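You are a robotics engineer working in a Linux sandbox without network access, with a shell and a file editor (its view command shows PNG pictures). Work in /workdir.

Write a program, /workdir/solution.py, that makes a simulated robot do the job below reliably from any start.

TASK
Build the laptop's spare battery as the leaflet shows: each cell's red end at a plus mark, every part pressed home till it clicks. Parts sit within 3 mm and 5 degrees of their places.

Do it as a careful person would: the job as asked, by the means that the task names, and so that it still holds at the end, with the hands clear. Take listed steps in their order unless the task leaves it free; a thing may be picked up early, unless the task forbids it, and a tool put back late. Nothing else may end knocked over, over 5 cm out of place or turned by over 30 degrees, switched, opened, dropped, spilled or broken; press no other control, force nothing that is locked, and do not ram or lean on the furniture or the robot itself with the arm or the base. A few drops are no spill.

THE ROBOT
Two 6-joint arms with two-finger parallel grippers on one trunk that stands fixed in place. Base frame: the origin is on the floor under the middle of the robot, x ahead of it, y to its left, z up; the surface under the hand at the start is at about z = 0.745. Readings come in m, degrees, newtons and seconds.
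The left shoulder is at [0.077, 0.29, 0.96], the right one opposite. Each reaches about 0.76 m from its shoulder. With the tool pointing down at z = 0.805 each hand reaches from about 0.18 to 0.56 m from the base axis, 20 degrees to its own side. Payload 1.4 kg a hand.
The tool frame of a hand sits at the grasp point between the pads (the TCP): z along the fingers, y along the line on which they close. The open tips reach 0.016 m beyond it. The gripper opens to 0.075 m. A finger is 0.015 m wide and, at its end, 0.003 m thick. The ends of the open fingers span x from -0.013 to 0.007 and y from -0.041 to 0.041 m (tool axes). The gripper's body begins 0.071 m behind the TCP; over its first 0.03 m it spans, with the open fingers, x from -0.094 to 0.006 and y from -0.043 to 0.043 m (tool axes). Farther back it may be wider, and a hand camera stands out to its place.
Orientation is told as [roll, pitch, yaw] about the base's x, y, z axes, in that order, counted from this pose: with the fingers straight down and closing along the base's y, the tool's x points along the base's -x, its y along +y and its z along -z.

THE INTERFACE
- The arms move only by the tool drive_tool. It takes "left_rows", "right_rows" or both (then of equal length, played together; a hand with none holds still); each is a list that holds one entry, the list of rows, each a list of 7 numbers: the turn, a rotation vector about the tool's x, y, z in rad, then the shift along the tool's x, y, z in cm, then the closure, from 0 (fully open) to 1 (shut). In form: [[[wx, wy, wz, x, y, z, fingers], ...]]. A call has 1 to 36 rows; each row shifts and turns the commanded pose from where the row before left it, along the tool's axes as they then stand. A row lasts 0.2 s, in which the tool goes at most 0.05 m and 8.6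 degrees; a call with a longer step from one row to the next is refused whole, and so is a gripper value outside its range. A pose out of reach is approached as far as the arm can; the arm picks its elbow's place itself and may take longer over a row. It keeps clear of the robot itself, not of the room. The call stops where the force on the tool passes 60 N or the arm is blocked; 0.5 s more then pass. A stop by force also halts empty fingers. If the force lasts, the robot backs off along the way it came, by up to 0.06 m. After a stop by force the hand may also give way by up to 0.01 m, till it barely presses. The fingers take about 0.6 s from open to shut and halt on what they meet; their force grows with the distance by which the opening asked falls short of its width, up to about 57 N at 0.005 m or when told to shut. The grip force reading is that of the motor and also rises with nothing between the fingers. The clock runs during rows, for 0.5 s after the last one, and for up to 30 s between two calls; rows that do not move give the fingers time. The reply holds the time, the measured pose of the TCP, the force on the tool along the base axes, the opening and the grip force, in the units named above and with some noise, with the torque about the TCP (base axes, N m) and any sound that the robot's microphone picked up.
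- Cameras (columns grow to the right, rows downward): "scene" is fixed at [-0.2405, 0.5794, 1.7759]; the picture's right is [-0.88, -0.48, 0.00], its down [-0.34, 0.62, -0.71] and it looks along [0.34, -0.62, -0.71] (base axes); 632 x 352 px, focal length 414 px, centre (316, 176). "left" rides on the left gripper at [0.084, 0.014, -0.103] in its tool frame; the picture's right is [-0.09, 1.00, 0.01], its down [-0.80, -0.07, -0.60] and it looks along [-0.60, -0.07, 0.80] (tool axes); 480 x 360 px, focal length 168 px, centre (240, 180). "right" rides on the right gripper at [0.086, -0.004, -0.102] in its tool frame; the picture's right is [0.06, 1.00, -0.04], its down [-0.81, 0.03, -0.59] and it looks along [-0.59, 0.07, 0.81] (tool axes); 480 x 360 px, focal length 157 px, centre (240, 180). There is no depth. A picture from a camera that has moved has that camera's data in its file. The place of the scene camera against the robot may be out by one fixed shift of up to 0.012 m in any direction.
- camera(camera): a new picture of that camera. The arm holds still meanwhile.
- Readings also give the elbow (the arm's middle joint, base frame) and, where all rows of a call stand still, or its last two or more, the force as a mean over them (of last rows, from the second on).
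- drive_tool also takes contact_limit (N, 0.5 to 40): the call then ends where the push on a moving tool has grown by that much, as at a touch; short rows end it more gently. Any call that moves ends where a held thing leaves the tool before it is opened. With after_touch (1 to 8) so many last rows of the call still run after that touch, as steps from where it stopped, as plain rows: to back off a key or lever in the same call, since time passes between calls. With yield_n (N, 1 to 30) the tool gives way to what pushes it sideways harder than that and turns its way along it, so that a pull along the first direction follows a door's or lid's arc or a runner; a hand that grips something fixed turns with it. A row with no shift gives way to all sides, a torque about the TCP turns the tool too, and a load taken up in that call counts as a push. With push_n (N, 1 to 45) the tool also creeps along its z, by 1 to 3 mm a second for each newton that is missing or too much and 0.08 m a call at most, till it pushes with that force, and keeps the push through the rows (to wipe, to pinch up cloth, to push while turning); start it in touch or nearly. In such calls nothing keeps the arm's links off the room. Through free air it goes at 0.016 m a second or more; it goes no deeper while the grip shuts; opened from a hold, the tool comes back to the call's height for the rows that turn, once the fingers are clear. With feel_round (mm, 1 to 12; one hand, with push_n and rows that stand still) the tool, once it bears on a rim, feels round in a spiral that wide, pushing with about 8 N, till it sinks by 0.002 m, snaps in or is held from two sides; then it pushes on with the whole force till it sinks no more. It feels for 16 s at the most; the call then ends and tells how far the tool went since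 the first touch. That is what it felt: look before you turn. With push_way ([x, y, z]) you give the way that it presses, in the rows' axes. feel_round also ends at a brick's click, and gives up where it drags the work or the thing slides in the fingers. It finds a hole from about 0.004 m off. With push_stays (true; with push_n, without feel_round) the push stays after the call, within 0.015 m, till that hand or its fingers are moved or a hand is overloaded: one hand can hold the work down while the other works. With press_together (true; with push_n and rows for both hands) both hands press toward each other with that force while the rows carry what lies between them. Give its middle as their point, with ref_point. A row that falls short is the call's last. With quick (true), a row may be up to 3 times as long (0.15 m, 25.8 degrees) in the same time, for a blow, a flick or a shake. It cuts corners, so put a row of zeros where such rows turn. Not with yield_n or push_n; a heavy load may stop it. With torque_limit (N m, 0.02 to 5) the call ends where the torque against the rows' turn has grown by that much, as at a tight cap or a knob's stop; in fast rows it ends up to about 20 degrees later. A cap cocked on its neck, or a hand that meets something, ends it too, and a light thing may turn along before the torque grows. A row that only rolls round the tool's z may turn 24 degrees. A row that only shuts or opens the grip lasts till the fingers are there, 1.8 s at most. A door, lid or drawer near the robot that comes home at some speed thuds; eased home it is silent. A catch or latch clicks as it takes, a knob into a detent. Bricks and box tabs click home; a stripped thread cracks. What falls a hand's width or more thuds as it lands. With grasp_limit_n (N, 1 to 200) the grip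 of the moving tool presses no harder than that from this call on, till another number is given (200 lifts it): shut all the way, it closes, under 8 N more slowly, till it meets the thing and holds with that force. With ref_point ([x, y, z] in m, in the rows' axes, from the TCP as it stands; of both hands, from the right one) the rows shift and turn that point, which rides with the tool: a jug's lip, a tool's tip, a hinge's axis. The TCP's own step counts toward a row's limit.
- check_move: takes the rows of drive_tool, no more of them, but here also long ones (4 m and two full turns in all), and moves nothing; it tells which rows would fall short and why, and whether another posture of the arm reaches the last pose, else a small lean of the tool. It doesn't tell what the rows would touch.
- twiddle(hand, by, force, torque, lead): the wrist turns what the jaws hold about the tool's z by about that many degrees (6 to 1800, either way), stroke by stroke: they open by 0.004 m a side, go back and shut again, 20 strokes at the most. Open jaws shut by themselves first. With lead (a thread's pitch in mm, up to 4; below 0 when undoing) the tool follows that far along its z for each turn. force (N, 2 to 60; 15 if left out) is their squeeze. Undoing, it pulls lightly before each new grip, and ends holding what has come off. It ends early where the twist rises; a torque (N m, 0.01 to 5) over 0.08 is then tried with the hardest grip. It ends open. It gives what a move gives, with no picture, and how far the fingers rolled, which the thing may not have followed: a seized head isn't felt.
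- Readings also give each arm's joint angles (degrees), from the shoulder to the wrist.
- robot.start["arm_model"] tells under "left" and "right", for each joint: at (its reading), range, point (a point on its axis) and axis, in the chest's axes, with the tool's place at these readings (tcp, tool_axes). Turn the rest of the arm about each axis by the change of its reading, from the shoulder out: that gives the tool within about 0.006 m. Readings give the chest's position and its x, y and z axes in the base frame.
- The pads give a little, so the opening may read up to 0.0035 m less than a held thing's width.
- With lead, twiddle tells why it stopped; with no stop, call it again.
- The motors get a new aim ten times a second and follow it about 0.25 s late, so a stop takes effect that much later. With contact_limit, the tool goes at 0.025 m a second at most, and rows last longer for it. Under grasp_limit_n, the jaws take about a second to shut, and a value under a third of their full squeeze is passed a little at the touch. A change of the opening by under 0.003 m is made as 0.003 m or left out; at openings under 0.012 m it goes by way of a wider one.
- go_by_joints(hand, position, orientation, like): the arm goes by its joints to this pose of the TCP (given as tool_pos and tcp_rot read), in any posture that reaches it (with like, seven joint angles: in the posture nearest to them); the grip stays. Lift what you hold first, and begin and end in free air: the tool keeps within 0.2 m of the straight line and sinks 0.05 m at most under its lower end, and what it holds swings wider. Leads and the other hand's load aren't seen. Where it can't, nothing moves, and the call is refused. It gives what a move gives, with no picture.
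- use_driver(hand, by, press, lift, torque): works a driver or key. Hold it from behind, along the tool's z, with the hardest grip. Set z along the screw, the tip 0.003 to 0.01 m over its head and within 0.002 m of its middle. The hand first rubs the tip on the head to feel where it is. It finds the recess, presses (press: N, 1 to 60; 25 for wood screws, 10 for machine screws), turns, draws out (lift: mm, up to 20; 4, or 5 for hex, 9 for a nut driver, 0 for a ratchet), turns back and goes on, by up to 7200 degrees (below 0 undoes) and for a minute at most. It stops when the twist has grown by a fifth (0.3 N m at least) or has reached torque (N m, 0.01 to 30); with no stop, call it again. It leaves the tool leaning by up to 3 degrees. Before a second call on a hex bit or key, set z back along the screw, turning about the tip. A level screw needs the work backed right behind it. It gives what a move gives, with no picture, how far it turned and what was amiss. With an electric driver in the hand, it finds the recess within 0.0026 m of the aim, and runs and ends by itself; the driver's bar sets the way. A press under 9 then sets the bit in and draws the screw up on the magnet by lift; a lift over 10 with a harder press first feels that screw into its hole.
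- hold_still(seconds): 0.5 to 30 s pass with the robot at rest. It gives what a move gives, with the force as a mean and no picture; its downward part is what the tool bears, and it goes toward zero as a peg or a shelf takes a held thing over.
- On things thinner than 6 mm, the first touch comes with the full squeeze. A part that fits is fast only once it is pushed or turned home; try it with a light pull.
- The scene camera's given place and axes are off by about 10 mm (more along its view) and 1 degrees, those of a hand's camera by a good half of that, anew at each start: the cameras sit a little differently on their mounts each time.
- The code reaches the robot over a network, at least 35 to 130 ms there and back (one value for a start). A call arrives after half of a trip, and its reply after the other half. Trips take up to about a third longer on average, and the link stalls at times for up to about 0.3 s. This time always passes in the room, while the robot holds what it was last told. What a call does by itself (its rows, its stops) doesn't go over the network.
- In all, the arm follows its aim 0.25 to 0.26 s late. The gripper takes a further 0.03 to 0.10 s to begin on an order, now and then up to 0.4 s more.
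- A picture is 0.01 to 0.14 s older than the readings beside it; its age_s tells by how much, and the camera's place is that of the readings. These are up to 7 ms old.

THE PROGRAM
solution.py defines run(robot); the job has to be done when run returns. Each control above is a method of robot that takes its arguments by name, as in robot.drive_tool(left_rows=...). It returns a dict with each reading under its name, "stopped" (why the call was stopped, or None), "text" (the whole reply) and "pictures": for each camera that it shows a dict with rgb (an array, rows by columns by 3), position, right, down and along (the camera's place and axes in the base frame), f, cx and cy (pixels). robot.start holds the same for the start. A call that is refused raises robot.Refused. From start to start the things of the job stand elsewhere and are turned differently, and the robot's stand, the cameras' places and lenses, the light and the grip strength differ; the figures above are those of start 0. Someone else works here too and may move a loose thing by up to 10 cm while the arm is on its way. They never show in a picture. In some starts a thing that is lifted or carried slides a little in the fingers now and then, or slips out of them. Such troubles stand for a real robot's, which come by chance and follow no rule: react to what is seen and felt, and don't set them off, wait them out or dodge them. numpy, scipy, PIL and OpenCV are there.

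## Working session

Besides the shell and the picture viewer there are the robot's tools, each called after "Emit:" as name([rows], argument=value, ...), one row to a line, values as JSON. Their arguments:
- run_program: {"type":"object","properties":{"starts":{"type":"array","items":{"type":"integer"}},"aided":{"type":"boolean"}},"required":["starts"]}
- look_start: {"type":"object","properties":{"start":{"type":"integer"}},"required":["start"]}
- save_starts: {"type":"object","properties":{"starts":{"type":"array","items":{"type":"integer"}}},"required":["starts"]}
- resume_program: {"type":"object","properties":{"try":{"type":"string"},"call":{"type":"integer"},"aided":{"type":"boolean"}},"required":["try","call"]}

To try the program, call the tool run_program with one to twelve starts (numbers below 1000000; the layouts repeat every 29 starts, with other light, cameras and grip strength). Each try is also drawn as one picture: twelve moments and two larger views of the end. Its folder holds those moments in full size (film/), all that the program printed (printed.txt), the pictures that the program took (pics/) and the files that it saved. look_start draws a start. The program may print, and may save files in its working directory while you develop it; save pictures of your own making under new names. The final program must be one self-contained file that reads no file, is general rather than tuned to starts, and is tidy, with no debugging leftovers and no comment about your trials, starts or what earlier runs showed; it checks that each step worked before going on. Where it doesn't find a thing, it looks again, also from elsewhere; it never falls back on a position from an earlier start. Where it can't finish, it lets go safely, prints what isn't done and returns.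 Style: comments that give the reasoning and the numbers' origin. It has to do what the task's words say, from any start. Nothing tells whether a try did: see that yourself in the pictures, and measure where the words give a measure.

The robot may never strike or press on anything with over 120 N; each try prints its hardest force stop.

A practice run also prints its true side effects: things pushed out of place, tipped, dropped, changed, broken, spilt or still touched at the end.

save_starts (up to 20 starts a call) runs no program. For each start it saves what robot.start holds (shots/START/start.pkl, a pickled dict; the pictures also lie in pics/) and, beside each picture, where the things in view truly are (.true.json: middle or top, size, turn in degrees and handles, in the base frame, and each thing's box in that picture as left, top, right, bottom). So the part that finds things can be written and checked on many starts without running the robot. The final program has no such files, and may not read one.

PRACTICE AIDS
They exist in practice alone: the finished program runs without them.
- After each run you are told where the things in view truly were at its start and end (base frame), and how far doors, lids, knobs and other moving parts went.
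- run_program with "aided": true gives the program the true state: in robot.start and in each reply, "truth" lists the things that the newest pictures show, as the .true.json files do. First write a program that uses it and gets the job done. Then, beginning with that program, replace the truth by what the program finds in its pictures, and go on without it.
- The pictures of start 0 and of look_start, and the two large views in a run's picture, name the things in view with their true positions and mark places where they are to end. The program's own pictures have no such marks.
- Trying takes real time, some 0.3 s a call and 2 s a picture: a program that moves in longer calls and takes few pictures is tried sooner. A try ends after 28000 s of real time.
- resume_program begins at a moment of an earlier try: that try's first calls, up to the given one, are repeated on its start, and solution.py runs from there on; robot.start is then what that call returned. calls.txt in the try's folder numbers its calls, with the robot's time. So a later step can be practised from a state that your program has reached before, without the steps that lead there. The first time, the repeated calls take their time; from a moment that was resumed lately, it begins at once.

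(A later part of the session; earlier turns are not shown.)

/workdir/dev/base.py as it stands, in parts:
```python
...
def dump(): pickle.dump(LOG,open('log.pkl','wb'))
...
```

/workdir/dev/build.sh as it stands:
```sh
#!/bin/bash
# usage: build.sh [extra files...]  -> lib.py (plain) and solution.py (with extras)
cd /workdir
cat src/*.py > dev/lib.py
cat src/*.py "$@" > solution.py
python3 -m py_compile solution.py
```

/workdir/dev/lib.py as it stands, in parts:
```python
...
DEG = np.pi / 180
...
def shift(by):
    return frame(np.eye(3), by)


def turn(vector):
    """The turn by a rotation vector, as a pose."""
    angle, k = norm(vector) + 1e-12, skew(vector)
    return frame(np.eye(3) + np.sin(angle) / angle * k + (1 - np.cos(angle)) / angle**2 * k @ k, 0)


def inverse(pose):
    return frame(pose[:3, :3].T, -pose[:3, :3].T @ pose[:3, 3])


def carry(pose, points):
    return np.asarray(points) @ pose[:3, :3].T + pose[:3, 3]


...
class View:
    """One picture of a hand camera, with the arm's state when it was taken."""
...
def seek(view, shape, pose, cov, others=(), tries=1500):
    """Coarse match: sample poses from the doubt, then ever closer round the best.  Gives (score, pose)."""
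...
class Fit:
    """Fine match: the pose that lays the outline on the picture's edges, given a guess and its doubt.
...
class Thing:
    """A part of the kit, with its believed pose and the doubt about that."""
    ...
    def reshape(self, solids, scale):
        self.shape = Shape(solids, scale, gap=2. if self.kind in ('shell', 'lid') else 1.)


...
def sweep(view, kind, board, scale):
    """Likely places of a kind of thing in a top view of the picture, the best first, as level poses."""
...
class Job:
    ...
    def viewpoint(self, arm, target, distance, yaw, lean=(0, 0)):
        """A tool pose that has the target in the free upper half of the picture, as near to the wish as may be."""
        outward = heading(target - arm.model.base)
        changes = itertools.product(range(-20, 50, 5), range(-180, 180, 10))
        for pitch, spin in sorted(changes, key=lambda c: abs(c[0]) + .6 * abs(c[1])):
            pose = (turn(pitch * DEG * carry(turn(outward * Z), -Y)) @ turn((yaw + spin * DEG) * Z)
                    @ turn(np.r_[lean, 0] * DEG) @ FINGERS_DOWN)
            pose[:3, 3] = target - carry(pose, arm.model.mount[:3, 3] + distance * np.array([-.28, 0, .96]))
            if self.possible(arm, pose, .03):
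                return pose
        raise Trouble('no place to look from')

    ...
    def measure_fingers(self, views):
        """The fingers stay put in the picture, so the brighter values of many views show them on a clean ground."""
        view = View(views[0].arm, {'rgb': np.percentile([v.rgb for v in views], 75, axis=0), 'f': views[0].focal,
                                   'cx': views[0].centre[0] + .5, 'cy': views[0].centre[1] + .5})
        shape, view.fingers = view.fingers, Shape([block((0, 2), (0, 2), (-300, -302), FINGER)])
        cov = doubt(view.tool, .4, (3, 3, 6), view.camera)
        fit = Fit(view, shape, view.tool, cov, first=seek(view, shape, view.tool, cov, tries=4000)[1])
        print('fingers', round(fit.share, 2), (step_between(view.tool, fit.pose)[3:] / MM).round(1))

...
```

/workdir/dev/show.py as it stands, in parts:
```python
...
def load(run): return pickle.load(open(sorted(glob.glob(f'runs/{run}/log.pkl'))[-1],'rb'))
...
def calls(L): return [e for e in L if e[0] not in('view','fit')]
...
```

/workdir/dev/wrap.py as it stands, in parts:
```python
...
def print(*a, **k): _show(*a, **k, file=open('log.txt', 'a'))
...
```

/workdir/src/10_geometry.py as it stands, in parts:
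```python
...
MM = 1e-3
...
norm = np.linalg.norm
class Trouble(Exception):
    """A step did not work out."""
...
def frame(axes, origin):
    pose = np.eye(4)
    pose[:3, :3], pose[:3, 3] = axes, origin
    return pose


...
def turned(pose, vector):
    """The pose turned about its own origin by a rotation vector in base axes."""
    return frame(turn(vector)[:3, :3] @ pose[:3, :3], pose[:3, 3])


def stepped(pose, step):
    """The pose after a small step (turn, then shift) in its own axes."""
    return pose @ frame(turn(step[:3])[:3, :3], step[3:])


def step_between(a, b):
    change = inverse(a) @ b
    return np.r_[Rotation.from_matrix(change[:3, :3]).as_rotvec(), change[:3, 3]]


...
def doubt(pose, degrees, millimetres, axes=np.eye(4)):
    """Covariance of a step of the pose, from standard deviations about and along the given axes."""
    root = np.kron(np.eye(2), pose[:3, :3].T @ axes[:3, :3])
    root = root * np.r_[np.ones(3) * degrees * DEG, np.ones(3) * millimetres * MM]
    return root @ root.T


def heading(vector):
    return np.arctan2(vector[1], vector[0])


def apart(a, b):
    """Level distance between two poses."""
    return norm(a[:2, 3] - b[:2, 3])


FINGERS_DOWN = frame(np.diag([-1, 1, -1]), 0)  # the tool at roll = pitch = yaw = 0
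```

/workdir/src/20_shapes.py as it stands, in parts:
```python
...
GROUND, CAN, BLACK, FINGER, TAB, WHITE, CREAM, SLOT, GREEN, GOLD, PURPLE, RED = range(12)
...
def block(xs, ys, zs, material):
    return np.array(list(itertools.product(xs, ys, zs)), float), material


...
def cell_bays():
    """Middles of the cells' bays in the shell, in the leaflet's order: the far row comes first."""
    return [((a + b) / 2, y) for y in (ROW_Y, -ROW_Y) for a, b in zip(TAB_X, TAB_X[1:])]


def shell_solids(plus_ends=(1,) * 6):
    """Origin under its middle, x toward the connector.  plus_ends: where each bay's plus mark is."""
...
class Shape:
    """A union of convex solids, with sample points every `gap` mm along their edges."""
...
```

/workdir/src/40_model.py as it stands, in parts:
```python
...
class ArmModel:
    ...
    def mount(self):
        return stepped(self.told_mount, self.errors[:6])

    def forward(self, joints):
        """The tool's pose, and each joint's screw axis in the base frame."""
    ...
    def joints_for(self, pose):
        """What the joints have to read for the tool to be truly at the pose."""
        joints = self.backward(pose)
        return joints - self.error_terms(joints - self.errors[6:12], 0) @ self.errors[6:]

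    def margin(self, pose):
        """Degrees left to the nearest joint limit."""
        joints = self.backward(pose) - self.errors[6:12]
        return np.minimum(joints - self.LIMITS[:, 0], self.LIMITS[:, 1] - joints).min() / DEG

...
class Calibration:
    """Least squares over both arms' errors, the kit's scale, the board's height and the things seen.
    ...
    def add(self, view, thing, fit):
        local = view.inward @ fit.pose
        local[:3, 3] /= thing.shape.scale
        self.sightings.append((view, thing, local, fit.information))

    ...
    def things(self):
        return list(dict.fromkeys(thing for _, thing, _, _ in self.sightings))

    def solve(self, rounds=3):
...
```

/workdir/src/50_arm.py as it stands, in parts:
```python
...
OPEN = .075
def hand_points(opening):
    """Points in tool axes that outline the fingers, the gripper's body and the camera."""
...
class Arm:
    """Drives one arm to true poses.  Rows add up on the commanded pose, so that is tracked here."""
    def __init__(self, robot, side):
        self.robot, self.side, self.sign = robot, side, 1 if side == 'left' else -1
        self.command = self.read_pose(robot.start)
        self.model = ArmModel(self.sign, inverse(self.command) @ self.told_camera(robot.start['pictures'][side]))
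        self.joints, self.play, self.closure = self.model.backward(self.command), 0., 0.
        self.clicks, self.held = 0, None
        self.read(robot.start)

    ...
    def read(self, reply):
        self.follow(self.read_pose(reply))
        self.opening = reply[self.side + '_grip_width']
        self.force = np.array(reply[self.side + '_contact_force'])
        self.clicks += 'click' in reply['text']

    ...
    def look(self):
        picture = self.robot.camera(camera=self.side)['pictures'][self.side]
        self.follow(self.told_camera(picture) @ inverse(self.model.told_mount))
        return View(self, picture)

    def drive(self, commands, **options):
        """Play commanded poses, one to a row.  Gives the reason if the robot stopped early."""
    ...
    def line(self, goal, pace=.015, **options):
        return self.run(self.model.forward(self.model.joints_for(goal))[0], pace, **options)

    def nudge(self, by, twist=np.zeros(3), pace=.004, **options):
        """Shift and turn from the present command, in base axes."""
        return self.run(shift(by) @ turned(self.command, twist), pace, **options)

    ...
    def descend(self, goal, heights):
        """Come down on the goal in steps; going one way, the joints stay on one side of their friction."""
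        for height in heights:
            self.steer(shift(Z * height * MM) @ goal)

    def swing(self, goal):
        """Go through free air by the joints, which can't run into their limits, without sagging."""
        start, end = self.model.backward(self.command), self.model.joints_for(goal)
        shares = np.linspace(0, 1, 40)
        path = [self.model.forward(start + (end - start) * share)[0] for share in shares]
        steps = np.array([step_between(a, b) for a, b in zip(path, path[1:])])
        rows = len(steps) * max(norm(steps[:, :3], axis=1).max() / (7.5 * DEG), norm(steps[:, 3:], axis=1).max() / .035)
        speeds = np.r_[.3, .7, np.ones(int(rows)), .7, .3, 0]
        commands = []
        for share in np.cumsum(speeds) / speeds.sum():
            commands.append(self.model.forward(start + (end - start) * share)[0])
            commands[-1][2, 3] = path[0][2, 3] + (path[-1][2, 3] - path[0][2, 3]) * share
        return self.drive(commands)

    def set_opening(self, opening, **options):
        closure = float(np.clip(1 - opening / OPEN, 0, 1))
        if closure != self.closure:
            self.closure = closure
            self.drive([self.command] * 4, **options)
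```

View /workdir/v/a.png

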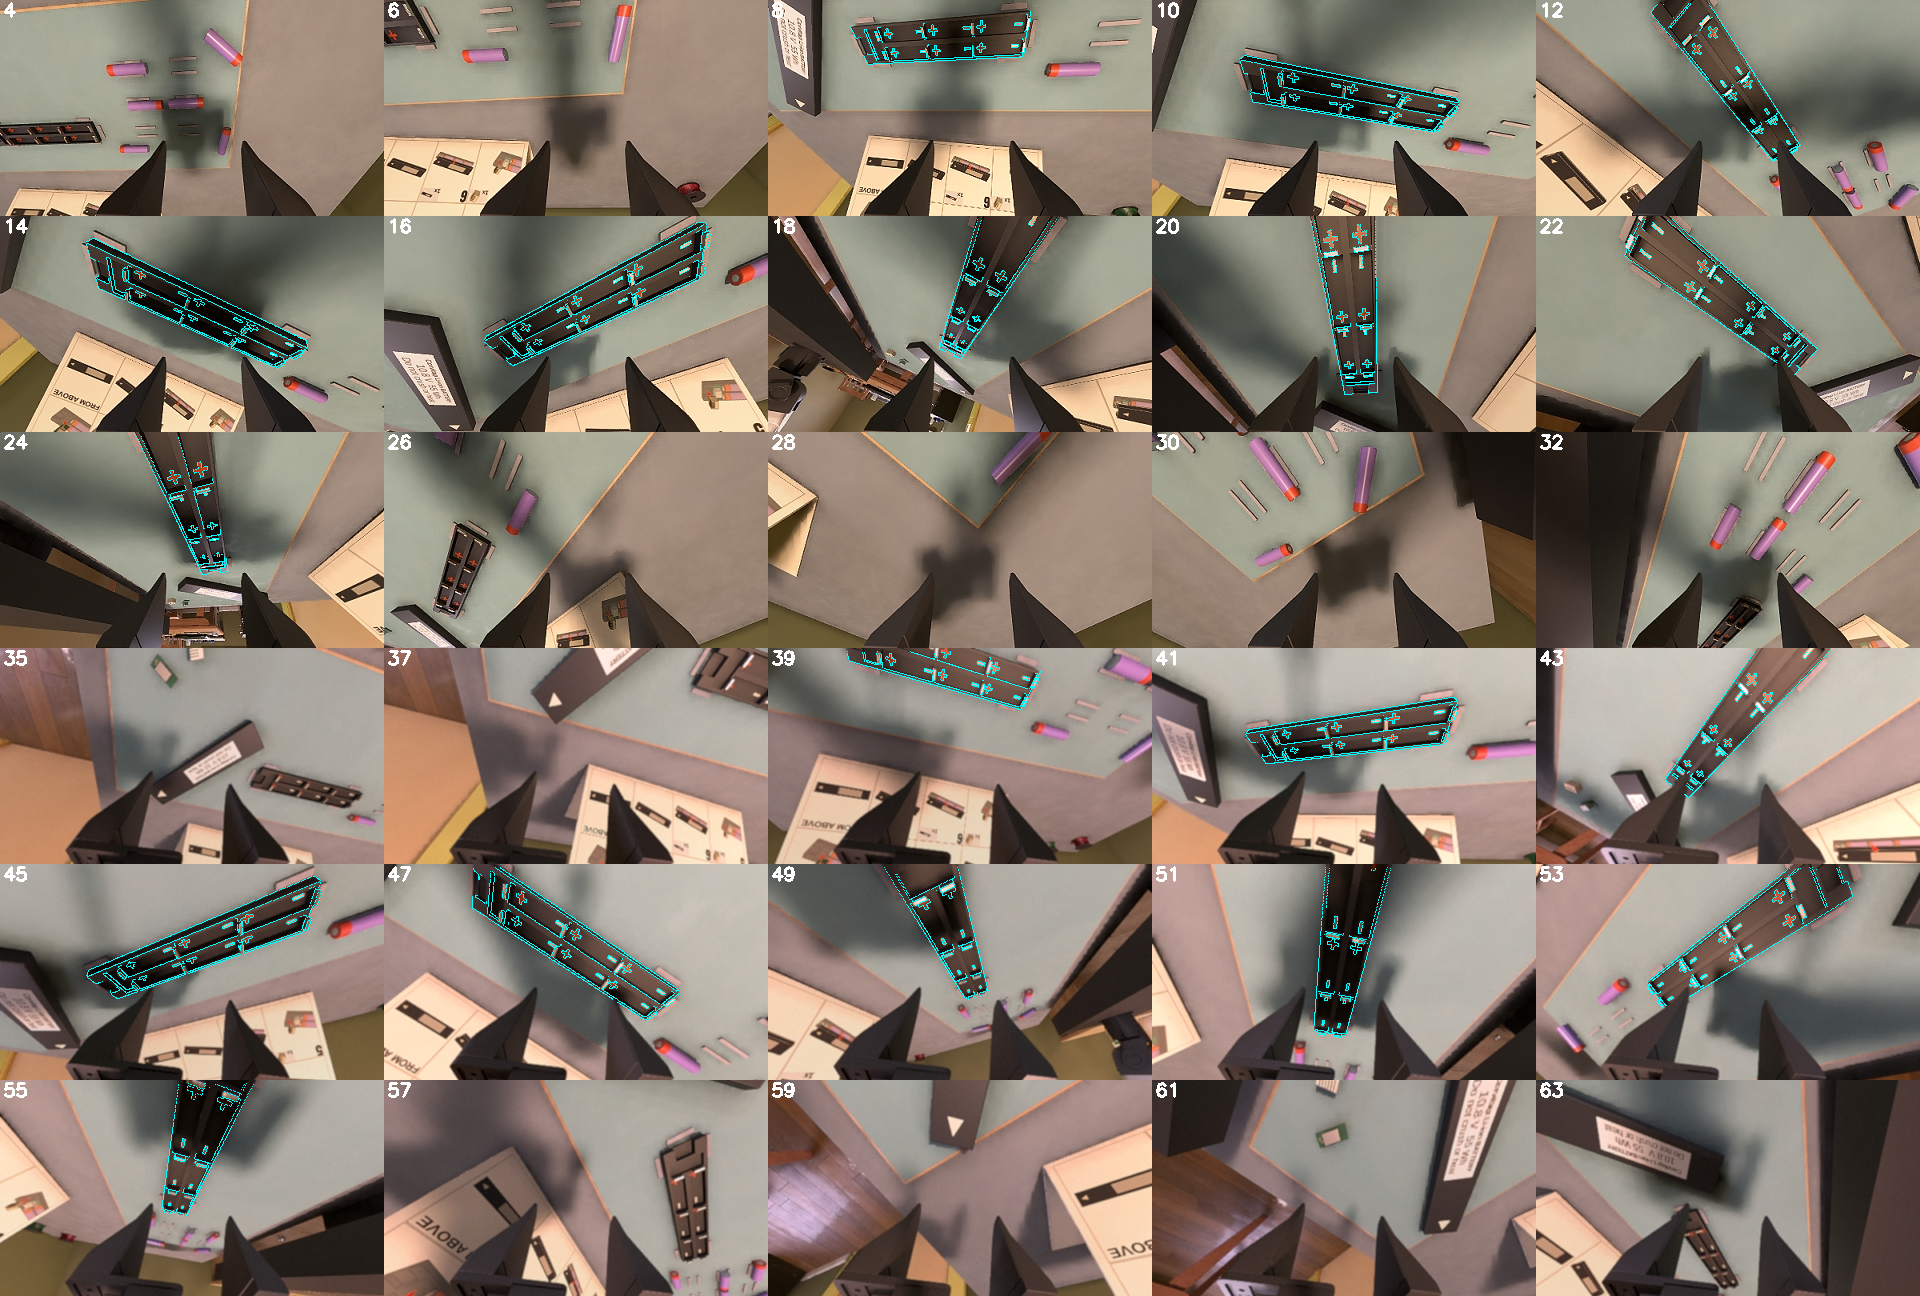

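```bash
cd /workdir && cat > dev/tr.py <<'E'
import json,glob
from dev.show import *
def truth(s):
    T=[]
    for f in glob.glob(f'shots/{s}/pics/*true.json'):
        for t in json.load(open(f))['things']:
            if not any(u['name']==t['name'] and u['centre']==t['centre'] for u in T): T.append(t)
    return T
if __name__=='__main__':
    D={}
    for s in range(20):
        T=truth(s);sh=[t for t in T if 'shell' in t['name']][0];W=shift(sh['centre'])@turn(sh['yaw']*DEG*Z)
        for t in T: D.setdefault(t['name'],[]).append([*carry(inverse(W),t['centre'])[:2]*1e3,(t['yaw']-sh['yaw']+180)%360-180,t['tilt'],t['size'][0]/sh['size'][0]*248])
        l=[t for t in T if 'lid' in t['name']][0]
        print(s,sh['centre'],sh['size'][0],sh['foot_top_z'][0],sh['tilt'],'lid',l['foot_top_z'],l['tilt'],l['yaw'],len(T))
    for k,v in D.items(): print(k,np.min(v,0),np.max(v,0))
E
python3 -m dev.tr
```

```text
0 [0.414, -0.024, 0.769] 0.255 0.76 0 lid [0.756, 0.775] 0 -84.0 12
1 [0.485, 0.005, 0.758] 0.232 0.75 0 lid [0.75, 0.767] 0 78.0 13
2 [0.446, -0.057, 0.778] 0.248 0.77 0 lid [0.766, 0.784] 0 175.0 11
3 [0.515, 0.045, 0.766] 0.243 0.755 1 lid [0.755, 0.773] 0 -103.0 11
4 [0.407, 0.025, 0.766] 0.233 0.757 0 lid [0.757, 0.775] 0 -99.0 11
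5 [0.375, -0.079, 0.765] 0.233 0.757 0 lid [0.757, 0.774] 0 96.0 11
6 [0.377, -0.037, 0.77] 0.234 0.762 0 lid [0.762, 0.78] 0 -41.0 12
7 [0.369, -0.113, 0.768] 0.239 0.76 0 lid [0.76, 0.777] 0 -9.0 13
8 [0.465, 0.015, 0.762] 0.236 0.754 0 lid [0.754, 0.771] 0 -96.0 11
9 [0.416, -0.068, 0.767] 0.248 0.758 0 lid [0.754, 0.773] 0 -24.0 12
10 [0.482, -0.03, 0.77] 0.238 0.761 0 lid [0.761, 0.779] 0 162.0 11
11 [0.493, -0.02, 0.76] 0.239 0.751 0 lid [0.751, 0.769] 0 -118.0 11
12 [0.455, 0.089, 0.771] 0.23 0.763 0 lid [0.763, 0.78] 0 -167.0 11
13 [0.383, -0.078, 0.756] 0.243 0.748 0 lid [0.747, 0.765] 0 -138.0 11
14 [0.413, -0.131, 0.774] 0.239 0.765 0 lid [0.765, 0.783] 0 53.0 12
15 [0.54, 0.047, 0.765] 0.25 0.754 1 lid [0.754, 0.773] 0 165.0 12
16 [0.384, -0.068, 0.76] 0.233 0.752 0 lid [0.752, 0.769] 0 -145.0 11
17 [0.458, -0.051, 0.777] 0.251 0.768 0 lid [0.764, 0.783] 0 69.0 11
18 [0.449, 0.046, 0.764] 0.238 0.755 0 lid [0.755, 0.773] 0 24.0 11
19 [0.392, -0.017, 0.76] 0.244 0.752 0 lid [0.751, 0.77] 0 -81.0 13
battery cell [-389.36 -185.25 -180.      0.     64.48] [-151.94  107.88  179.    179.     65.37]
guard board [ 191.25 -209.82 -168.      0.     17.51] [354.23  45.34 172.   102.    18.37]
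battery connector [ 202.17 -184.27 -160.     90.     13.89] [385.58  81.49 179.    90.    14.9 ]
battery lid [ 217.    -68.24 -171.      0.    252.86] [352.76 103.78 172.     0.   254.39]
battery shell [ -0.  -0.   0.   0. 248.] [  0.   0.   0.   1. 248.]
teal battery work board [ -3.   -40.02   0.     0.   780.  ] [  2.75 -36.21   0.     0.   866.4 ]
battery leaflet [-105.88  301.29  -21.      0.    408.47] [ 94.5  322.05  15.     0.   447.04]
water bottle [-694.66 -493.19   55.      0.     63.49] [-638.86 -447.25  137.      0.     68.41]
lid [-659.2  -493.19  137.      0.     34.21] [-659.2  -493.19  137.      0.     34.21]
hinge pack [261.39 151.62  40.     0.   105.84] [272.87 165.22  45.     0.   111.8 ]
socket pack [197.37 222.02  48.     0.    67.45] [197.37 222.02  48.     0.    67.45]
```

```bash
cd /workdir && python3 - <<'E'
s=open('src/50_arm.py').read()
a=s.index("    def swing(self, goal):");b=s.index("    def set_opening")
s=s[:a]+'''    def swing(self, goal, room):
        """Go through free air on an arc round the shoulder, so that the wrist turns the way it can.

        Where `room(pose)` falls below zero on the way, the arc is drawn toward the middle of the reach.
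        """
        def polar(pose):
            offset = pose[:3, 3] - self.model.base
            yaw = heading(np.cross(pose[:3, 1], Z))
            lean = step_between(turn(yaw * Z), pose @ FINGERS_DOWN)[:3]
            return np.r_[heading(offset), norm(offset[:2]), offset[2], wrapped(yaw - heading(offset)), lean]

        def on_arc(share, pull):
            around, out, up, yaw, *lean = start + (end - start) * share
            out += pull * min(1, 4 * share, 4 - 4 * share) * (.36 - out)
            return (shift(self.model.base) @ turn(around * Z) @ shift((out, 0, up))
                    @ turn(yaw * Z) @ turn(np.array(lean)) @ FINGERS_DOWN)

        start, end = polar(self.command), polar(self.model.forward(self.model.joints_for(goal))[0])
        arcs = {pull: [on_arc(share, pull) for share in np.linspace(0, 1, 21)] for pull in (0, .3, .6, 1)}
        pull = max(arcs, key=lambda pull: min(0, *map(room, arcs[pull][2:-2])))
        steps = np.array([step_between(a, b) for a, b in zip(arcs[pull], arcs[pull][1:])])
        rows = len(steps) * max(norm(steps[:, :3], axis=1).max() / (7.5 * DEG), norm(steps[:, 3:], axis=1).max() / .035)
        speeds = np.r_[.3, .7, np.ones(int(rows)), .7, .3, 0]
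        return self.drive([on_arc(share, pull) for share in np.cumsum(speeds) / speeds.sum()])

'''+s[b:]
s=s.replace("self.clicks, self.held = 0, None","self.clicks, self.held, self.hold, self.parked = 0, None, None, False")
open('src/50_arm.py','w').write(s)
s=open('src/10_geometry.py').read()
s=s.replace('''def apart(a, b):''','''def wrapped(angle):
    return (angle + np.pi) % (2 * np.pi) - np.pi


def apart(a, b):''')
s=s.replace('''FINGERS_DOWN =''','''def raised(pose, millimetres):
    return shift(Z * millimetres * MM) @ pose


FINGERS_DOWN =''')
open('src/10_geometry.py','w').write(s)
s=open('src/20_shapes.py').read()
s=s.rstrip('\n')+'''

    def distance(self, points):
        """About how far the nearest of the points (in the shape's frame) lies outside."""
        return min((points @ planes[:, :3].T + planes[:, 3]).max(1).min() for planes, _, _ in self.solids)


'''
open('src/20_shapes.py','w').write(s)
E
cat > src/70_job.py <<'E'
# ---------------------------------------------------------------- the job

TIP = 13.5 * MM  # from the TCP to the fingertips

# Grips on each kind: the part's axis along which the fingers close, its width there, the point
# between the pads and how far the tips reach beyond it (mm).
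GRIPS = {'cell': [(Y, 18.2, 0 * Z, 4.5)], 'guard board': [(Y, 22, 2 * Z, 3), (X, 13, 3 * Z, 2.5)],
         'connector': [(Y, 22, 3 * Z, 2)], 'lid': [(Y, 55.3, 1 * Z, 4)]}


class Grip:
    def __init__(self, arm, axis, width, middle, depth, tilt):
        self.arm, self.width = arm, width
        upright = frame(np.c_[np.cross(axis, -Z), axis, -Z], middle)
        self.tool = upright @ turn(tilt * DEG * Y) @ shift((depth - TIP) * Z)  # in the part's frame


class Job:
    def __init__(self, robot):
        self.arms = Arm(robot, 'left'), Arm(robot, 'right')
        self.calibration = Calibration([arm.model for arm in self.arms])
        self.things, self.shell = [], None

    @property
    def board(self):
        return self.calibration.board

    @property
    def scale(self):
        return self.calibration.scale

    def others(self, thing):
        return [(other.shape, other.pose) for other in self.things if other is not thing]

    def room(self, arm, pose):
        """Above zero where the arm reaches the pose with its hand and load clear of trunk and leaflet."""
        points = carry(pose, hand_points(OPEN))
        if arm.held:
            points = np.vstack([points, carry(pose @ arm.hold, arm.held.shape.corners)])
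        leaflet = self.shell.pose[0, 3] + .19 if self.shell else .56
        return min(arm.model.margin(pose) - 3, (points[:, 0].min() - .15) * 200, (leaflet - points[:, 0].max()) * 200)

    def height(self, arm, pose):
        """Millimetres from the board up to the hand and its load."""
        lowest = carry(pose, hand_points(OPEN))[:, 2].min()
        if arm.held:
            lowest = min(lowest, carry(pose @ arm.hold, arm.held.shape.corners)[:, 2].min())
        return (lowest - self.board) / MM

    def viewpoint(self, arm, target, distance, yaw, lean=(0, 0)):
        """A tool pose that has the target in the free upper half of the picture, as near to the wish as may be."""
        outward = heading(target - arm.model.base)
        changes = itertools.product(range(-20, 50, 5), range(-180, 180, 10))
        for pitch, spin in sorted(changes, key=lambda c: abs(c[0]) + .6 * abs(c[1])):
            pose = (turn(pitch * DEG * carry(turn(outward * Z), -Y)) @ turn((yaw + spin * DEG) * Z)
                    @ turn(np.r_[lean, 0] * DEG) @ FINGERS_DOWN)
            pose[:3, 3] = target - carry(pose, arm.model.mount[:3, 3] + distance * np.array([-.28, 0, .96]))
            if self.room(arm, pose) > 0 and self.height(arm, pose) > 32:
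                return pose
        raise Trouble('no place to look from')

    def travel(self, arm, goal):
        for other in self.arms:
            if other is not arm and not other.parked:
                self.park(other)
        self.cross(arm, goal)
        arm.parked = False

    def cross(self, arm, goal):
        rise, sink = (max(0, 45 - self.height(arm, pose)) for pose in (arm.pose, goal))
        if rise > 5:
            arm.nudge(Z * rise * MM, pace=.012)
        stopped = arm.swing(raised(goal, sink), lambda pose: self.room(arm, pose))
        if stopped or (sink > 0 and arm.line(goal, .008)):
            raise Trouble(f'the {arm.side} arm was stopped on its way')

    def park(self, arm):
        self.cross(arm, shift([.3, .46 * arm.sign, 1.]) @ FINGERS_DOWN)
        arm.parked = True

    def spot_shell(self, view):
        shell, fits = Thing('shell', self.scale, np.eye(4)), []
        for place in sweep(view, 'shell', self.board, self.scale)[:3]:
            for half_turns in (0, 1):
                guess = place @ shift(-7 * MM * Z) @ turn(np.pi * half_turns * Z)
                fits.append(self.match(view, shell, guess, doubt(guess, 3, (6, 6, 12))))
        best = max(fits, key=lambda fit: fit.share, default=None)
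        print('shell', np.round([f.share for f in fits], 2))
        if best and best.share > .66:
            shell.pose, self.shell = best.pose, shell
            self.things.append(shell)

    def match(self, view, thing, guess, cov):
        others = self.others(thing)
        return Fit(view, thing.shape, guess, cov, others, seek(view, thing.shape, guess, cov, others)[1])

    def sight(self, view, thing, cov):
        fit = self.match(view, thing, thing.pose, cov)
        print(round(fit.share, 2), end=' ')
        if fit.share > .55:
            self.calibration.add(view, thing, fit)
            self.calibration.solve(2)

    def measure_fingers(self, views):
        """The fingers stay put in the picture, so the brighter values of many views show them on a clean ground."""
        view = View(views[0].arm, {'rgb': np.percentile([v.rgb for v in views], 75, axis=0), 'f': views[0].focal,
                                   'cx': views[0].centre[0] + .5, 'cy': views[0].centre[1] + .5})
        shape, view.fingers = view.fingers, Shape([block((0, 2), (0, 2), (-300, -302), FINGER)])
        cov = doubt(view.tool, .4, (3, 3, 6), view.camera)
        fit = Fit(view, shape, view.tool, cov, first=seek(view, shape, view.tool, cov, tries=4000)[1])
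        print('fingers', round(fit.share, 2), (step_between(view.tool, fit.pose)[3:] / MM).round(1))

    def survey(self):
        self.views = []
        for arm in self.arms:
            views = []
            self.travel(arm, self.viewpoint(arm, self.shell.pose[:3, 3] if self.shell else np.array([.44, 0, self.board]), .29, 0))
            views.append(arm.look())
            if not self.shell:
                self.spot_shell(views[-1])
            self.sight(views[-1], self.shell, doubt(self.shell.pose, 3, 16))
            for yaw, distance, *lean in ((60, .2, 0, -15), (100, .2, 15, 0), (70, .18, -15, -20), (20, .18, 20, 15),
                                         (-20, .21, -20, -25), (-50, .165, 0, 0), (-95, .19, 15, 10), (-55, .19, 0, -30)):
                target = self.shell.pose[:3, 3]
                yaw = heading(target - arm.model.base) + arm.sign * yaw * DEG
                self.travel(arm, self.viewpoint(arm, target, distance, yaw, np.multiply(lean, (arm.sign, 1))))
                views.append(arm.look())
                self.sight(views[-1], self.shell, doubt(self.shell.pose, 2, 6))
            self.measure_fingers(views)
            for x, y, distance, yaw in ((.22, -.03, .27, -70), (.28, .04, .25, 0), (.28, -.11, .25, 0), (.34, -.03, .27, 70)):
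                target = carry(self.shell.pose, (-x * arm.sign, y, 0))
                self.travel(arm, self.viewpoint(arm, target, distance, yaw * DEG * arm.sign))
                self.views.append(arm.look())
            print(arm.side, (arm.model.errors / np.r_[[DEG] * 3, [MM] * 3, [DEG] * 9]).round(2), self.scale)
        self.shell.reshape(shell_solids(), self.scale)

    # ---- planning

    def grips(self, thing):
        tilts = range(-180, 180, 10) if thing.kind in ('connector', 'guard board') else range(-30, 31, 10)
        unit = MM * self.scale
        return [Grip(arm, axis * way, width * unit, middle * unit, depth * unit, tilt)
                for axis, width, middle, depth in GRIPS[thing.kind]
                for arm, way, tilt in itertools.product(self.arms, (1, -1), tilts)]

    def clearance(self, thing, tool, opening):
        """Millimetres from the hand to the board and the nearest other thing."""
        points = carry(tool, hand_points(opening))
        near = [shape.distance(carry(inverse(pose), points)) for shape, pose in self.others(thing)
                if apart(pose, tool) < shape.high[0] + .1]
        return min([points[:, 2].min() - self.board, *near]) / MM

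    def effort(self, thing, grip, pose, rolls=(0,), seated=False):
        """(cost, roll) of the grip on the thing at the pose; the hand may lean sideways by one of the rolls."""
        for roll in rolls:
            tool = self.tool_for(grip, pose, roll)
            tilt = np.arccos(min(1, -tool[2, 2])) / DEG
            if (tilt < 42 and abs(tool[2, 1]) < np.sin((abs(roll) + 15) * DEG)
                    and min(self.room(grip.arm, tool), self.room(grip.arm, raised(tool, 45))) > 0):
                clear = 9 if seated else self.clearance(thing, tool, grip.width + 10 * MM)
                if clear > 0:
                    return (tilt / 15)**2 + abs(roll) / 6 + max(0, 3 - clear) + 6 / grip.arm.model.margin(tool), roll
        return np.inf, 0

    @staticmethod
    def tool_for(grip, pose, roll):
        return turned(pose, roll * DEG * (pose @ grip.tool)[:3, 0] * (1, 1, 0)) @ grip.tool

    def plan(self, thing, seat):
        """The next move toward the seat: (grip, roll in picking, where to put the thing or None for the seat, roll there)."""
        leans = (0, 10, -10, 20, -20)
        grips = self.grips(thing)
        picks = np.array([self.effort(thing, grip, thing.pose, leans) for grip in grips])
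        seats = np.array([self.effort(thing, grip, seat, leans[:3] if thing.kind == 'cell' else (0,), True) for grip in grips])
        best = (picks + seats)[:, 0].argmin()
        plans = [(picks[best, 0] + seats[best, 0], best, None, seats[best, 1])]
        if plans[0][0] > 8 + seats[:, 0].min():
            for spot in self.free_spots(thing):
                there = np.array([self.effort(thing, grip, spot)[0] if min(pick, put) < np.inf else np.inf
                                  for grip, pick, put in zip(grips, picks[:, 0], seats[:, 0])])
                best = (picks[:, 0] + there).argmin()
                plans.append((picks[best, 0] + there[best] + 6 + (there + seats[:, 0]).min(), best, spot, 0))
        cost, best, spot, roll = min(plans, key=lambda plan: plan[0])
        if cost == np.inf:
            raise Trouble('no way to take it')
        return grips[best], picks[best, 1], spot, roll

    def free_spots(self, thing):
        for x, angle in itertools.product((0, -.08, .08), range(0, 360, 30)):
            spot = self.shell.pose @ shift((x, -.105, 0))
            yield shift([*spot[:2, 3], self.board - thing.shape.low[2]]) @ turn(angle * DEG * Z)

    # ---- handling

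    def watch(self, view, thing, degrees=.3, millimetres=.6):
        fit = self.match(view, thing, thing.pose, thing.cov + doubt(thing.pose, degrees, millimetres))
        print(' watch', view.n, thing.kind, round(fit.share, 2), (step_between(thing.pose, fit.pose) / np.repeat([DEG, MM], 3)).round(1))
        if fit.share > .55:
            thing.pose, thing.cov = fit.pose, fit.cov
        return fit.share > .55

    def watch_held(self, arm):
        view, thing = arm.look(), arm.held
        thing.pose = view.tool @ arm.hold
        self.watch(view, thing, .3, .3)
        arm.hold = inverse(view.tool) @ thing.pose
        return view

    def pick(self, thing, grip, roll):
        arm = grip.arm
        arm.set_opening(grip.width + 14 * MM)
        self.travel(arm, raised(self.tool_for(grip, thing.pose, roll), 55))
        if not self.watch(arm.look(), thing, (.5, .5, 3), (3, 3, 1)):
            raise Trouble('it is not where it was')
        arm.descend(self.tool_for(grip, thing.pose, roll), (30, 20))
        self.watch(arm.look(), thing)
        arm.descend(self.tool_for(grip, thing.pose, roll), (9, 3, 0))
        before = arm.pose
        arm.set_opening(0, grasp_limit_n=25)
        print(' grip', arm.opening, (step_between(self.tool_for(grip, thing.pose, roll), arm.pose) / np.repeat([DEG, MM], 3)).round(1), (step_between(before, arm.pose) / np.repeat([DEG, MM], 3)).round(1))
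        # The pads centre the thing and square it; along them it stays as it lay.
        miss = step_between(arm.pose, self.tool_for(grip, thing.pose, roll)) * (0, 1, 0, 1, 0, 1)
        arm.held, arm.hold = thing, stepped(np.eye(4), miss) @ inverse(grip.tool)
        thing.cov = doubt(arm.hold, (.7, 2, .7), (1.5, .6, .6))
        arm.nudge(Z * .045, pace=.01)
        self.watch_held(arm)


def run(robot):
    Job(robot).survey()
E
cat > dev/aid.py <<'E'


# ======== aided helpers
NAMES = {'battery cell': 'cell', 'guard board': 'guard board', 'battery connector': 'connector', 'battery lid': 'lid', 'battery shell': 'shell'}
U = np.repeat([DEG, MM], 3)
def true_of(kind, near):
    T = [t for t in ROBOT.last['truth'] if NAMES.get(t['name']) == kind]
    return min(T, key=lambda t: norm(np.array(t['centre']) - near[:3, 3])) if T else None
def tell(job, thing, local, tag=''):
    sh = true_of('shell', job.shell.pose); t = true_of(thing.kind, job.shell.pose @ local)
    if not sh or not t: return print(' TRUE', tag, 'unseen')
    W = shift(np.array(sh['centre']) - Z * .00875 * job.scale) @ turn(heading(job.shell.pose[:3, 0]) * Z) @ local
    print(' TRUE', tag, (carry(inverse(W), t['centre']) / MM).round(1), t['yaw'] - sh['yaw'], t['tilt'], 'shell', sh['centre'], sh['tilt'])
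def from_truth(job):
    T = ROBOT.start['truth']; sh = [t for t in T if t['name'] == 'battery shell'][0]
    off = job.shell.pose[:3, 3] + Z * .00875 * job.scale - sh['centre']; print('gauge', (off / MM).round(1), heading(job.shell.pose[:3, 0]) / DEG - sh['yaw'], job.shell.pose[2, :2] / DEG, sh['size'][0] / .248)
    for t in T:
        k = NAMES.get(t['name'])
        if k == 'lid': job.calibration.board = t['foot_top_z'][0] + off[2]
        if k and k != 'shell': job.things.append(Thing(k, job.scale, shift(t['centre'] + off) @ turn(t['yaw'] * DEG * Z)))
def save(job):
    job.views = []; job.calibration.sightings = []
    for a in job.arms: a.robot = None
    pickle.dump(job, open('state%d.pkl' % ROBOT.n, 'wb')); print('SAVED', ROBOT.n)
    for a in job.arms: a.robot = ROBOT
E
cat > dev/x1.py <<'E'
def experiment(robot):
    job = Job(robot); job.survey(); from_truth(job)
    cells = [t for t in job.things if t.kind == 'cell']
    for (x, y), off in zip(cell_bays(), ((0, 0), (1.5, 0), (0, 1.5))):
        local = shift(np.array([x, y, 11.5]) * MM * job.scale)
        for c in cells:
            grip, roll, spot, roll2 = job.plan(c, job.shell.pose @ local)
            if spot is None: break
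        else: print('no direct'); continue
        cells.remove(c); arm = grip.arm; print('CELL', off, roll, roll2, grip.tool[2, 2])
        job.pick(c, grip, roll)
        goal = lambda: job.shell.pose @ local @ shift(np.r_[off, 0] * MM) @ inverse(arm.hold)
        job.travel(arm, raised(goal(), 24))
        job.watch(job.watch_held(arm), job.shell, .5, 1.5)
        arm.descend(goal(), (20, 17.5))
        job.watch(job.watch_held(arm), job.shell)
        for h in (15, 12, 9, 6, 4, 2, 0, -2):
            arm.descend(goal(), (h,)); print('  h', h, (step_between(job.shell.pose @ local, arm.pose @ arm.hold) / U).round(1), arm.force, end=''); tell(job, c, local)
        job.watch(job.watch_held(arm), job.shell)
        arm.set_opening(grip.width + .004); tell(job, c, local, 'open'); arm.held = None
        arm.nudge(Z * .035); c.pose = job.shell.pose @ local; c.cov = doubt(c.pose, 3, 2); job.watch(arm.look(), c); tell(job, c, local, 'up')
        arm.set_opening(.006)
        arm.descend(goal(), (22, 18, 15))
        for f in (4, 8, 12, 16, 20, 25, 30):
            n = arm.clicks; arm.drive([arm.command] * 10, push_n=f); print('  f', f, (step_between(job.shell.pose @ local, arm.pose @ arm.hold) / U).round(1), arm.force, end=''); tell(job, c, local)
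            if arm.clicks > n: break
        z = arm.pose[2, 3]
        for i in range(8):
            arm.nudge(Z * .02, pace=.01); print('  up', ((arm.pose[2, 3] - z) / MM).round(1), end='')
            if arm.pose[2, 3] > z + .015: break
        arm.command[:3, 3] = arm.reading[:3, 3]
        v = arm.look(); job.watch(v, job.shell, .5, 1.5); job.watch(v, c, 2, 2); tell(job, c, local, 'end')
E
dev/build.sh dev/aid.py dev/x1.py dev/wrap.py
```

```text
(no output)
```

Emit:
run_program(starts=[0], aided=true)

```text
start 0: the program ran to its end; ended at 111 s after 70 calls; force stops 0; side effects: none; picture: runs/011_start0/film.png
truly, at the start (base frame, m): battery cell middle [0.326, 0.294, 0.765], turned 86.0 degrees; battery cell middle [0.411, 0.298, 0.765], turned 105.0 degrees; battery cell middle [0.522, 0.273, 0.765], turned -19.0 degrees; battery cell middle [0.319, 0.205, 0.765], turned 86.0 degrees; battery cell middle [0.403, 0.188, 0.765], turned -115.0 degrees; battery cell middle [0.489, 0.172, 0.765], turned 0.0 degrees; guard board middle [0.375, -0.304, 0.764], turned 49.0 degrees; battery connector middle [0.265, -0.253, 0.763], turned 106.0 degrees; battery lid middle [0.447, -0.357, 0.765], turned -84.0 degrees; battery shell middle [0.414, -0.024, 0.769], turned -94.0 degrees; teal battery work board middle [0.375, -0.024, 0.753], turned -94.0 degrees; battery leaflet middle [0.715, -0.085, 0.878], turned -85.0 degrees
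truly, at the end (base frame, m): battery cell middle [0.38, 0.277, 0.765], turned 47.0 degrees; battery cell middle [0.448, 0.302, 0.765], turned 101.0 degrees; battery cell middle [0.555, 0.262, 0.765], turned -22.0 degrees; battery cell middle [0.41, 0.21, 0.765], turned 83.0 degrees; battery cell middle [0.437, 0.189, 0.765], turned -114.0 degrees; battery cell middle [0.496, -0.229, 0.765], turned -36.0 degrees; guard board middle [0.382, -0.298, 0.764], turned 46.0 degrees; battery connector middle [0.275, -0.241, 0.763], turned 101.0 degrees; battery lid middle [0.451, -0.355, 0.765], turned -86.0 degrees; teal battery work board middle [0.396, -0.018, 0.753], turned -97.0 degrees; battery shell middle [0.435, -0.02, 0.769], turned -97.0 degrees
      ~~~~^^^^^^^
  File "solution.py", line 1050, in experiment
    job.travel(arm, raised(goal(), 24))
    ~~~~~~~~~~^^^^^^^^^^^^^^^^^^^^^^^^^
  File "solution.py", line 848, in travel
    self.cross(arm, goal)
    ~~~~~~~~~~^^^^^^^^^^^
  File "solution.py", line 857, in cross
    raise Trouble(f'the {arm.side} arm was stopped on its way')
<run_path>.Trouble: the left arm was stopped on its way
```

```bash
cd /workdir && cat runs/011*/log.txt | cut -c1-330
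```

```text
shell [0.89 0.65 0.69 0.51 0.2  0.22]
0.89 0.91 0.96 0.88 0.94 0.88 0.91 0.96 0.83 fingers 0.73 [0.3 0.5 4.9]
left [-0.46  0.3   0.27 -0.86 -4.67  0.66 -0.    0.53  0.02  2.61  0.96  0.32  1.8   6.34 -0.12] 1.022935317677975
0.84 0.88 0.88 0.81 0.91 0.96 0.92 0.94 0.94 fingers 0.75 [-0.   0.1  2.3]
right [-0.09 -0.09 -0.16  3.12 -4.68  5.79  1.19  0.48 -0.04 -2.16 -1.5   2.03  5.6   9.31 -0.14] 1.0216537492521292
gauge [-0.2 14.6 -2.6] 1.4887551833064094 [-0.1163252  -0.33476457] 1.028225806451613
CELL (0, 0) 0.0 0.0 -1.0
 watch 59 cell 0.89 [ 0.  -0.2  1.4 -1.8 12.9 -2.4]
 watch 62 cell 0.9 [ 0.  -0.3  0.1 -0.2 -0.1  0.6]
 grip 0.0247 [-0.3  0.  -0.1 -0.   0.5 -0.7] [-0.2 -0.  -0.   0.  -0.2 -0. ]
 watch 68 cell 0.87 [-0.  -1.3 -0.  -0.3 -0.1 -0.1]
   [70] ['stopped in row 8 (left hand): the held thing left the tool; the commanded pose is now the measured one']
Traceback (most recent call last):
  File "solution.py", line 1100, in run
    try: _run(ROBOT)
         ~~~~^^^^^^^
  File "solution.py", line 1050, in experiment
    job.travel(arm, raised(goal(), 24))
    ~~~~~~~~~~^^^^^^^^^^^^^^^^^^^^^^^^^
  File "solution.py", line 848, in travel
    self.cross(arm, goal)
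    ~~~~~~~~~~^^^^^^^^^^^
  File "solution.py", line 857, in cross
    raise Trouble(f'the {arm.side} arm was stopped on its way')
<run_path>.Trouble: the left arm was stopped on its way

cpu 4
```

View /workdir/runs/011_start0/film.png

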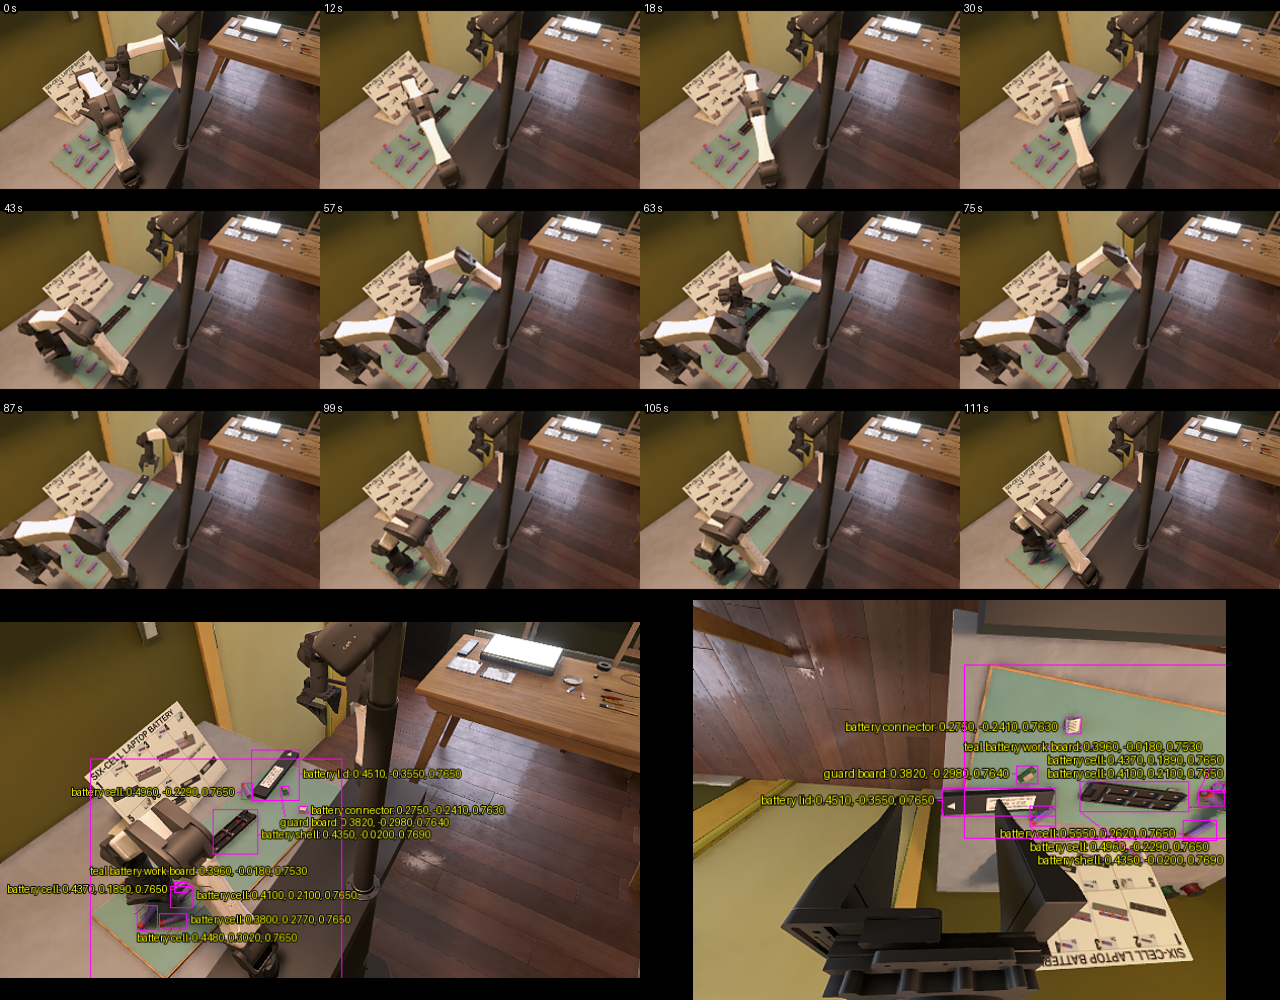

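```bash
cd /workdir && python3 -m dev.show 011_start0 59-70 3 130,60,340,260; python3 - <<'E'
from dev.show import *
C=calls(load('011_start0'))
for n in range(56,71):
    e=C[n];r=e[2]
    if e[0]=='drive_tool': print(n,[k for k in e[1]],len(list(e[1].values())[0][0]),r['time'],r['left_tool_pos'],r['left_tcp_rot'],r['left_grip_width'],r['left_grasp_force'],r['left_contact_force'],[t['centre'] for t in r['truth'] if 'teal' in t['name']])
E
```

```text
56 ['left_rows'] 4 89.3 [0.3119, 0.4636, 0.9985] [0.9, -3.2, -0.5] 0.0324 0.0 [1.0, 0.5, 0.0] [[0.375, -0.024, 0.753]]
57 ['right_rows'] 14 92.7 [0.3119, 0.4636, 0.9985] [0.9, -3.2, -0.5] 0.0324 0.1 [-0.1, -0.2, 0.6] []
58 ['left_rows'] 16 96.5 [0.3386, 0.2987, 0.8298] [-3.6, 0.4, 84.0] 0.0324 0.0 [0.1, 0.1, -0.6] [[0.375, -0.024, 0.753]]
60 ['left_rows'] 8 98.8 [0.3317, 0.2971, 0.8032] [-4.0, 0.1, 85.2] 0.0324 0.1 [0.8, 0.6, -0.2] [[0.375, -0.024, 0.753]]
61 ['left_rows'] 3 100.0 [0.3284, 0.2965, 0.7917] [-3.6, 0.1, 85.6] 0.0324 0.1 [0.9, -0.6, 1.2] [[0.375, -0.024, 0.753]]
63 ['left_rows'] 3 101.3 [0.3285, 0.2971, 0.7816] [-3.6, 0.1, 85.8] 0.0324 0.1 [-0.9, 0.2, 1.6] [[0.375, -0.024, 0.753]]
64 ['left_rows'] 2 102.3 [0.3272, 0.2964, 0.7761] [-3.5, 0.0, 85.6] 0.0324 0.2 [-1.7, -0.1, 0.2] [[0.375, -0.024, 0.753]]
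65 ['left_rows'] 1 103.0 [0.3273, 0.2968, 0.7732] [-3.4, -0.1, 85.7] 0.0324 0.4 [-0.3, 1.8, 5.7] [[0.375, -0.024, 0.753]]
66 ['left_rows', 'grasp_limit_n'] 4 105.2 [0.3275, 0.2967, 0.7732] [-3.2, -0.1, 85.7] 0.0247 23.0 [-0.6, 1.5, 3.0] [[0.375, -0.024, 0.753]]
67 ['left_rows'] 5 106.8 [0.3218, 0.2957, 0.8002] [-2.1, 0.0, 86.3] 0.0247 22.5 [0.8, -3.5, -14.7] [[0.373, -0.025, 0.767]]
69 ['left_rows'] 2 108.1 [0.323, 0.2945, 0.8196] [-2.1, 0.1, 86.3] 0.0247 23.8 [1.8, -3.2, -14.7] [[0.373, -0.025, 0.777]]
70 ['left_rows'] 28 110.9 [0.3704, 0.2502, 0.8326] [-1.8, -0.9, 37.2] 0.0 27.1 [-3.2, 0.4, -0.6] [[0.396, -0.018, 0.753]]
```

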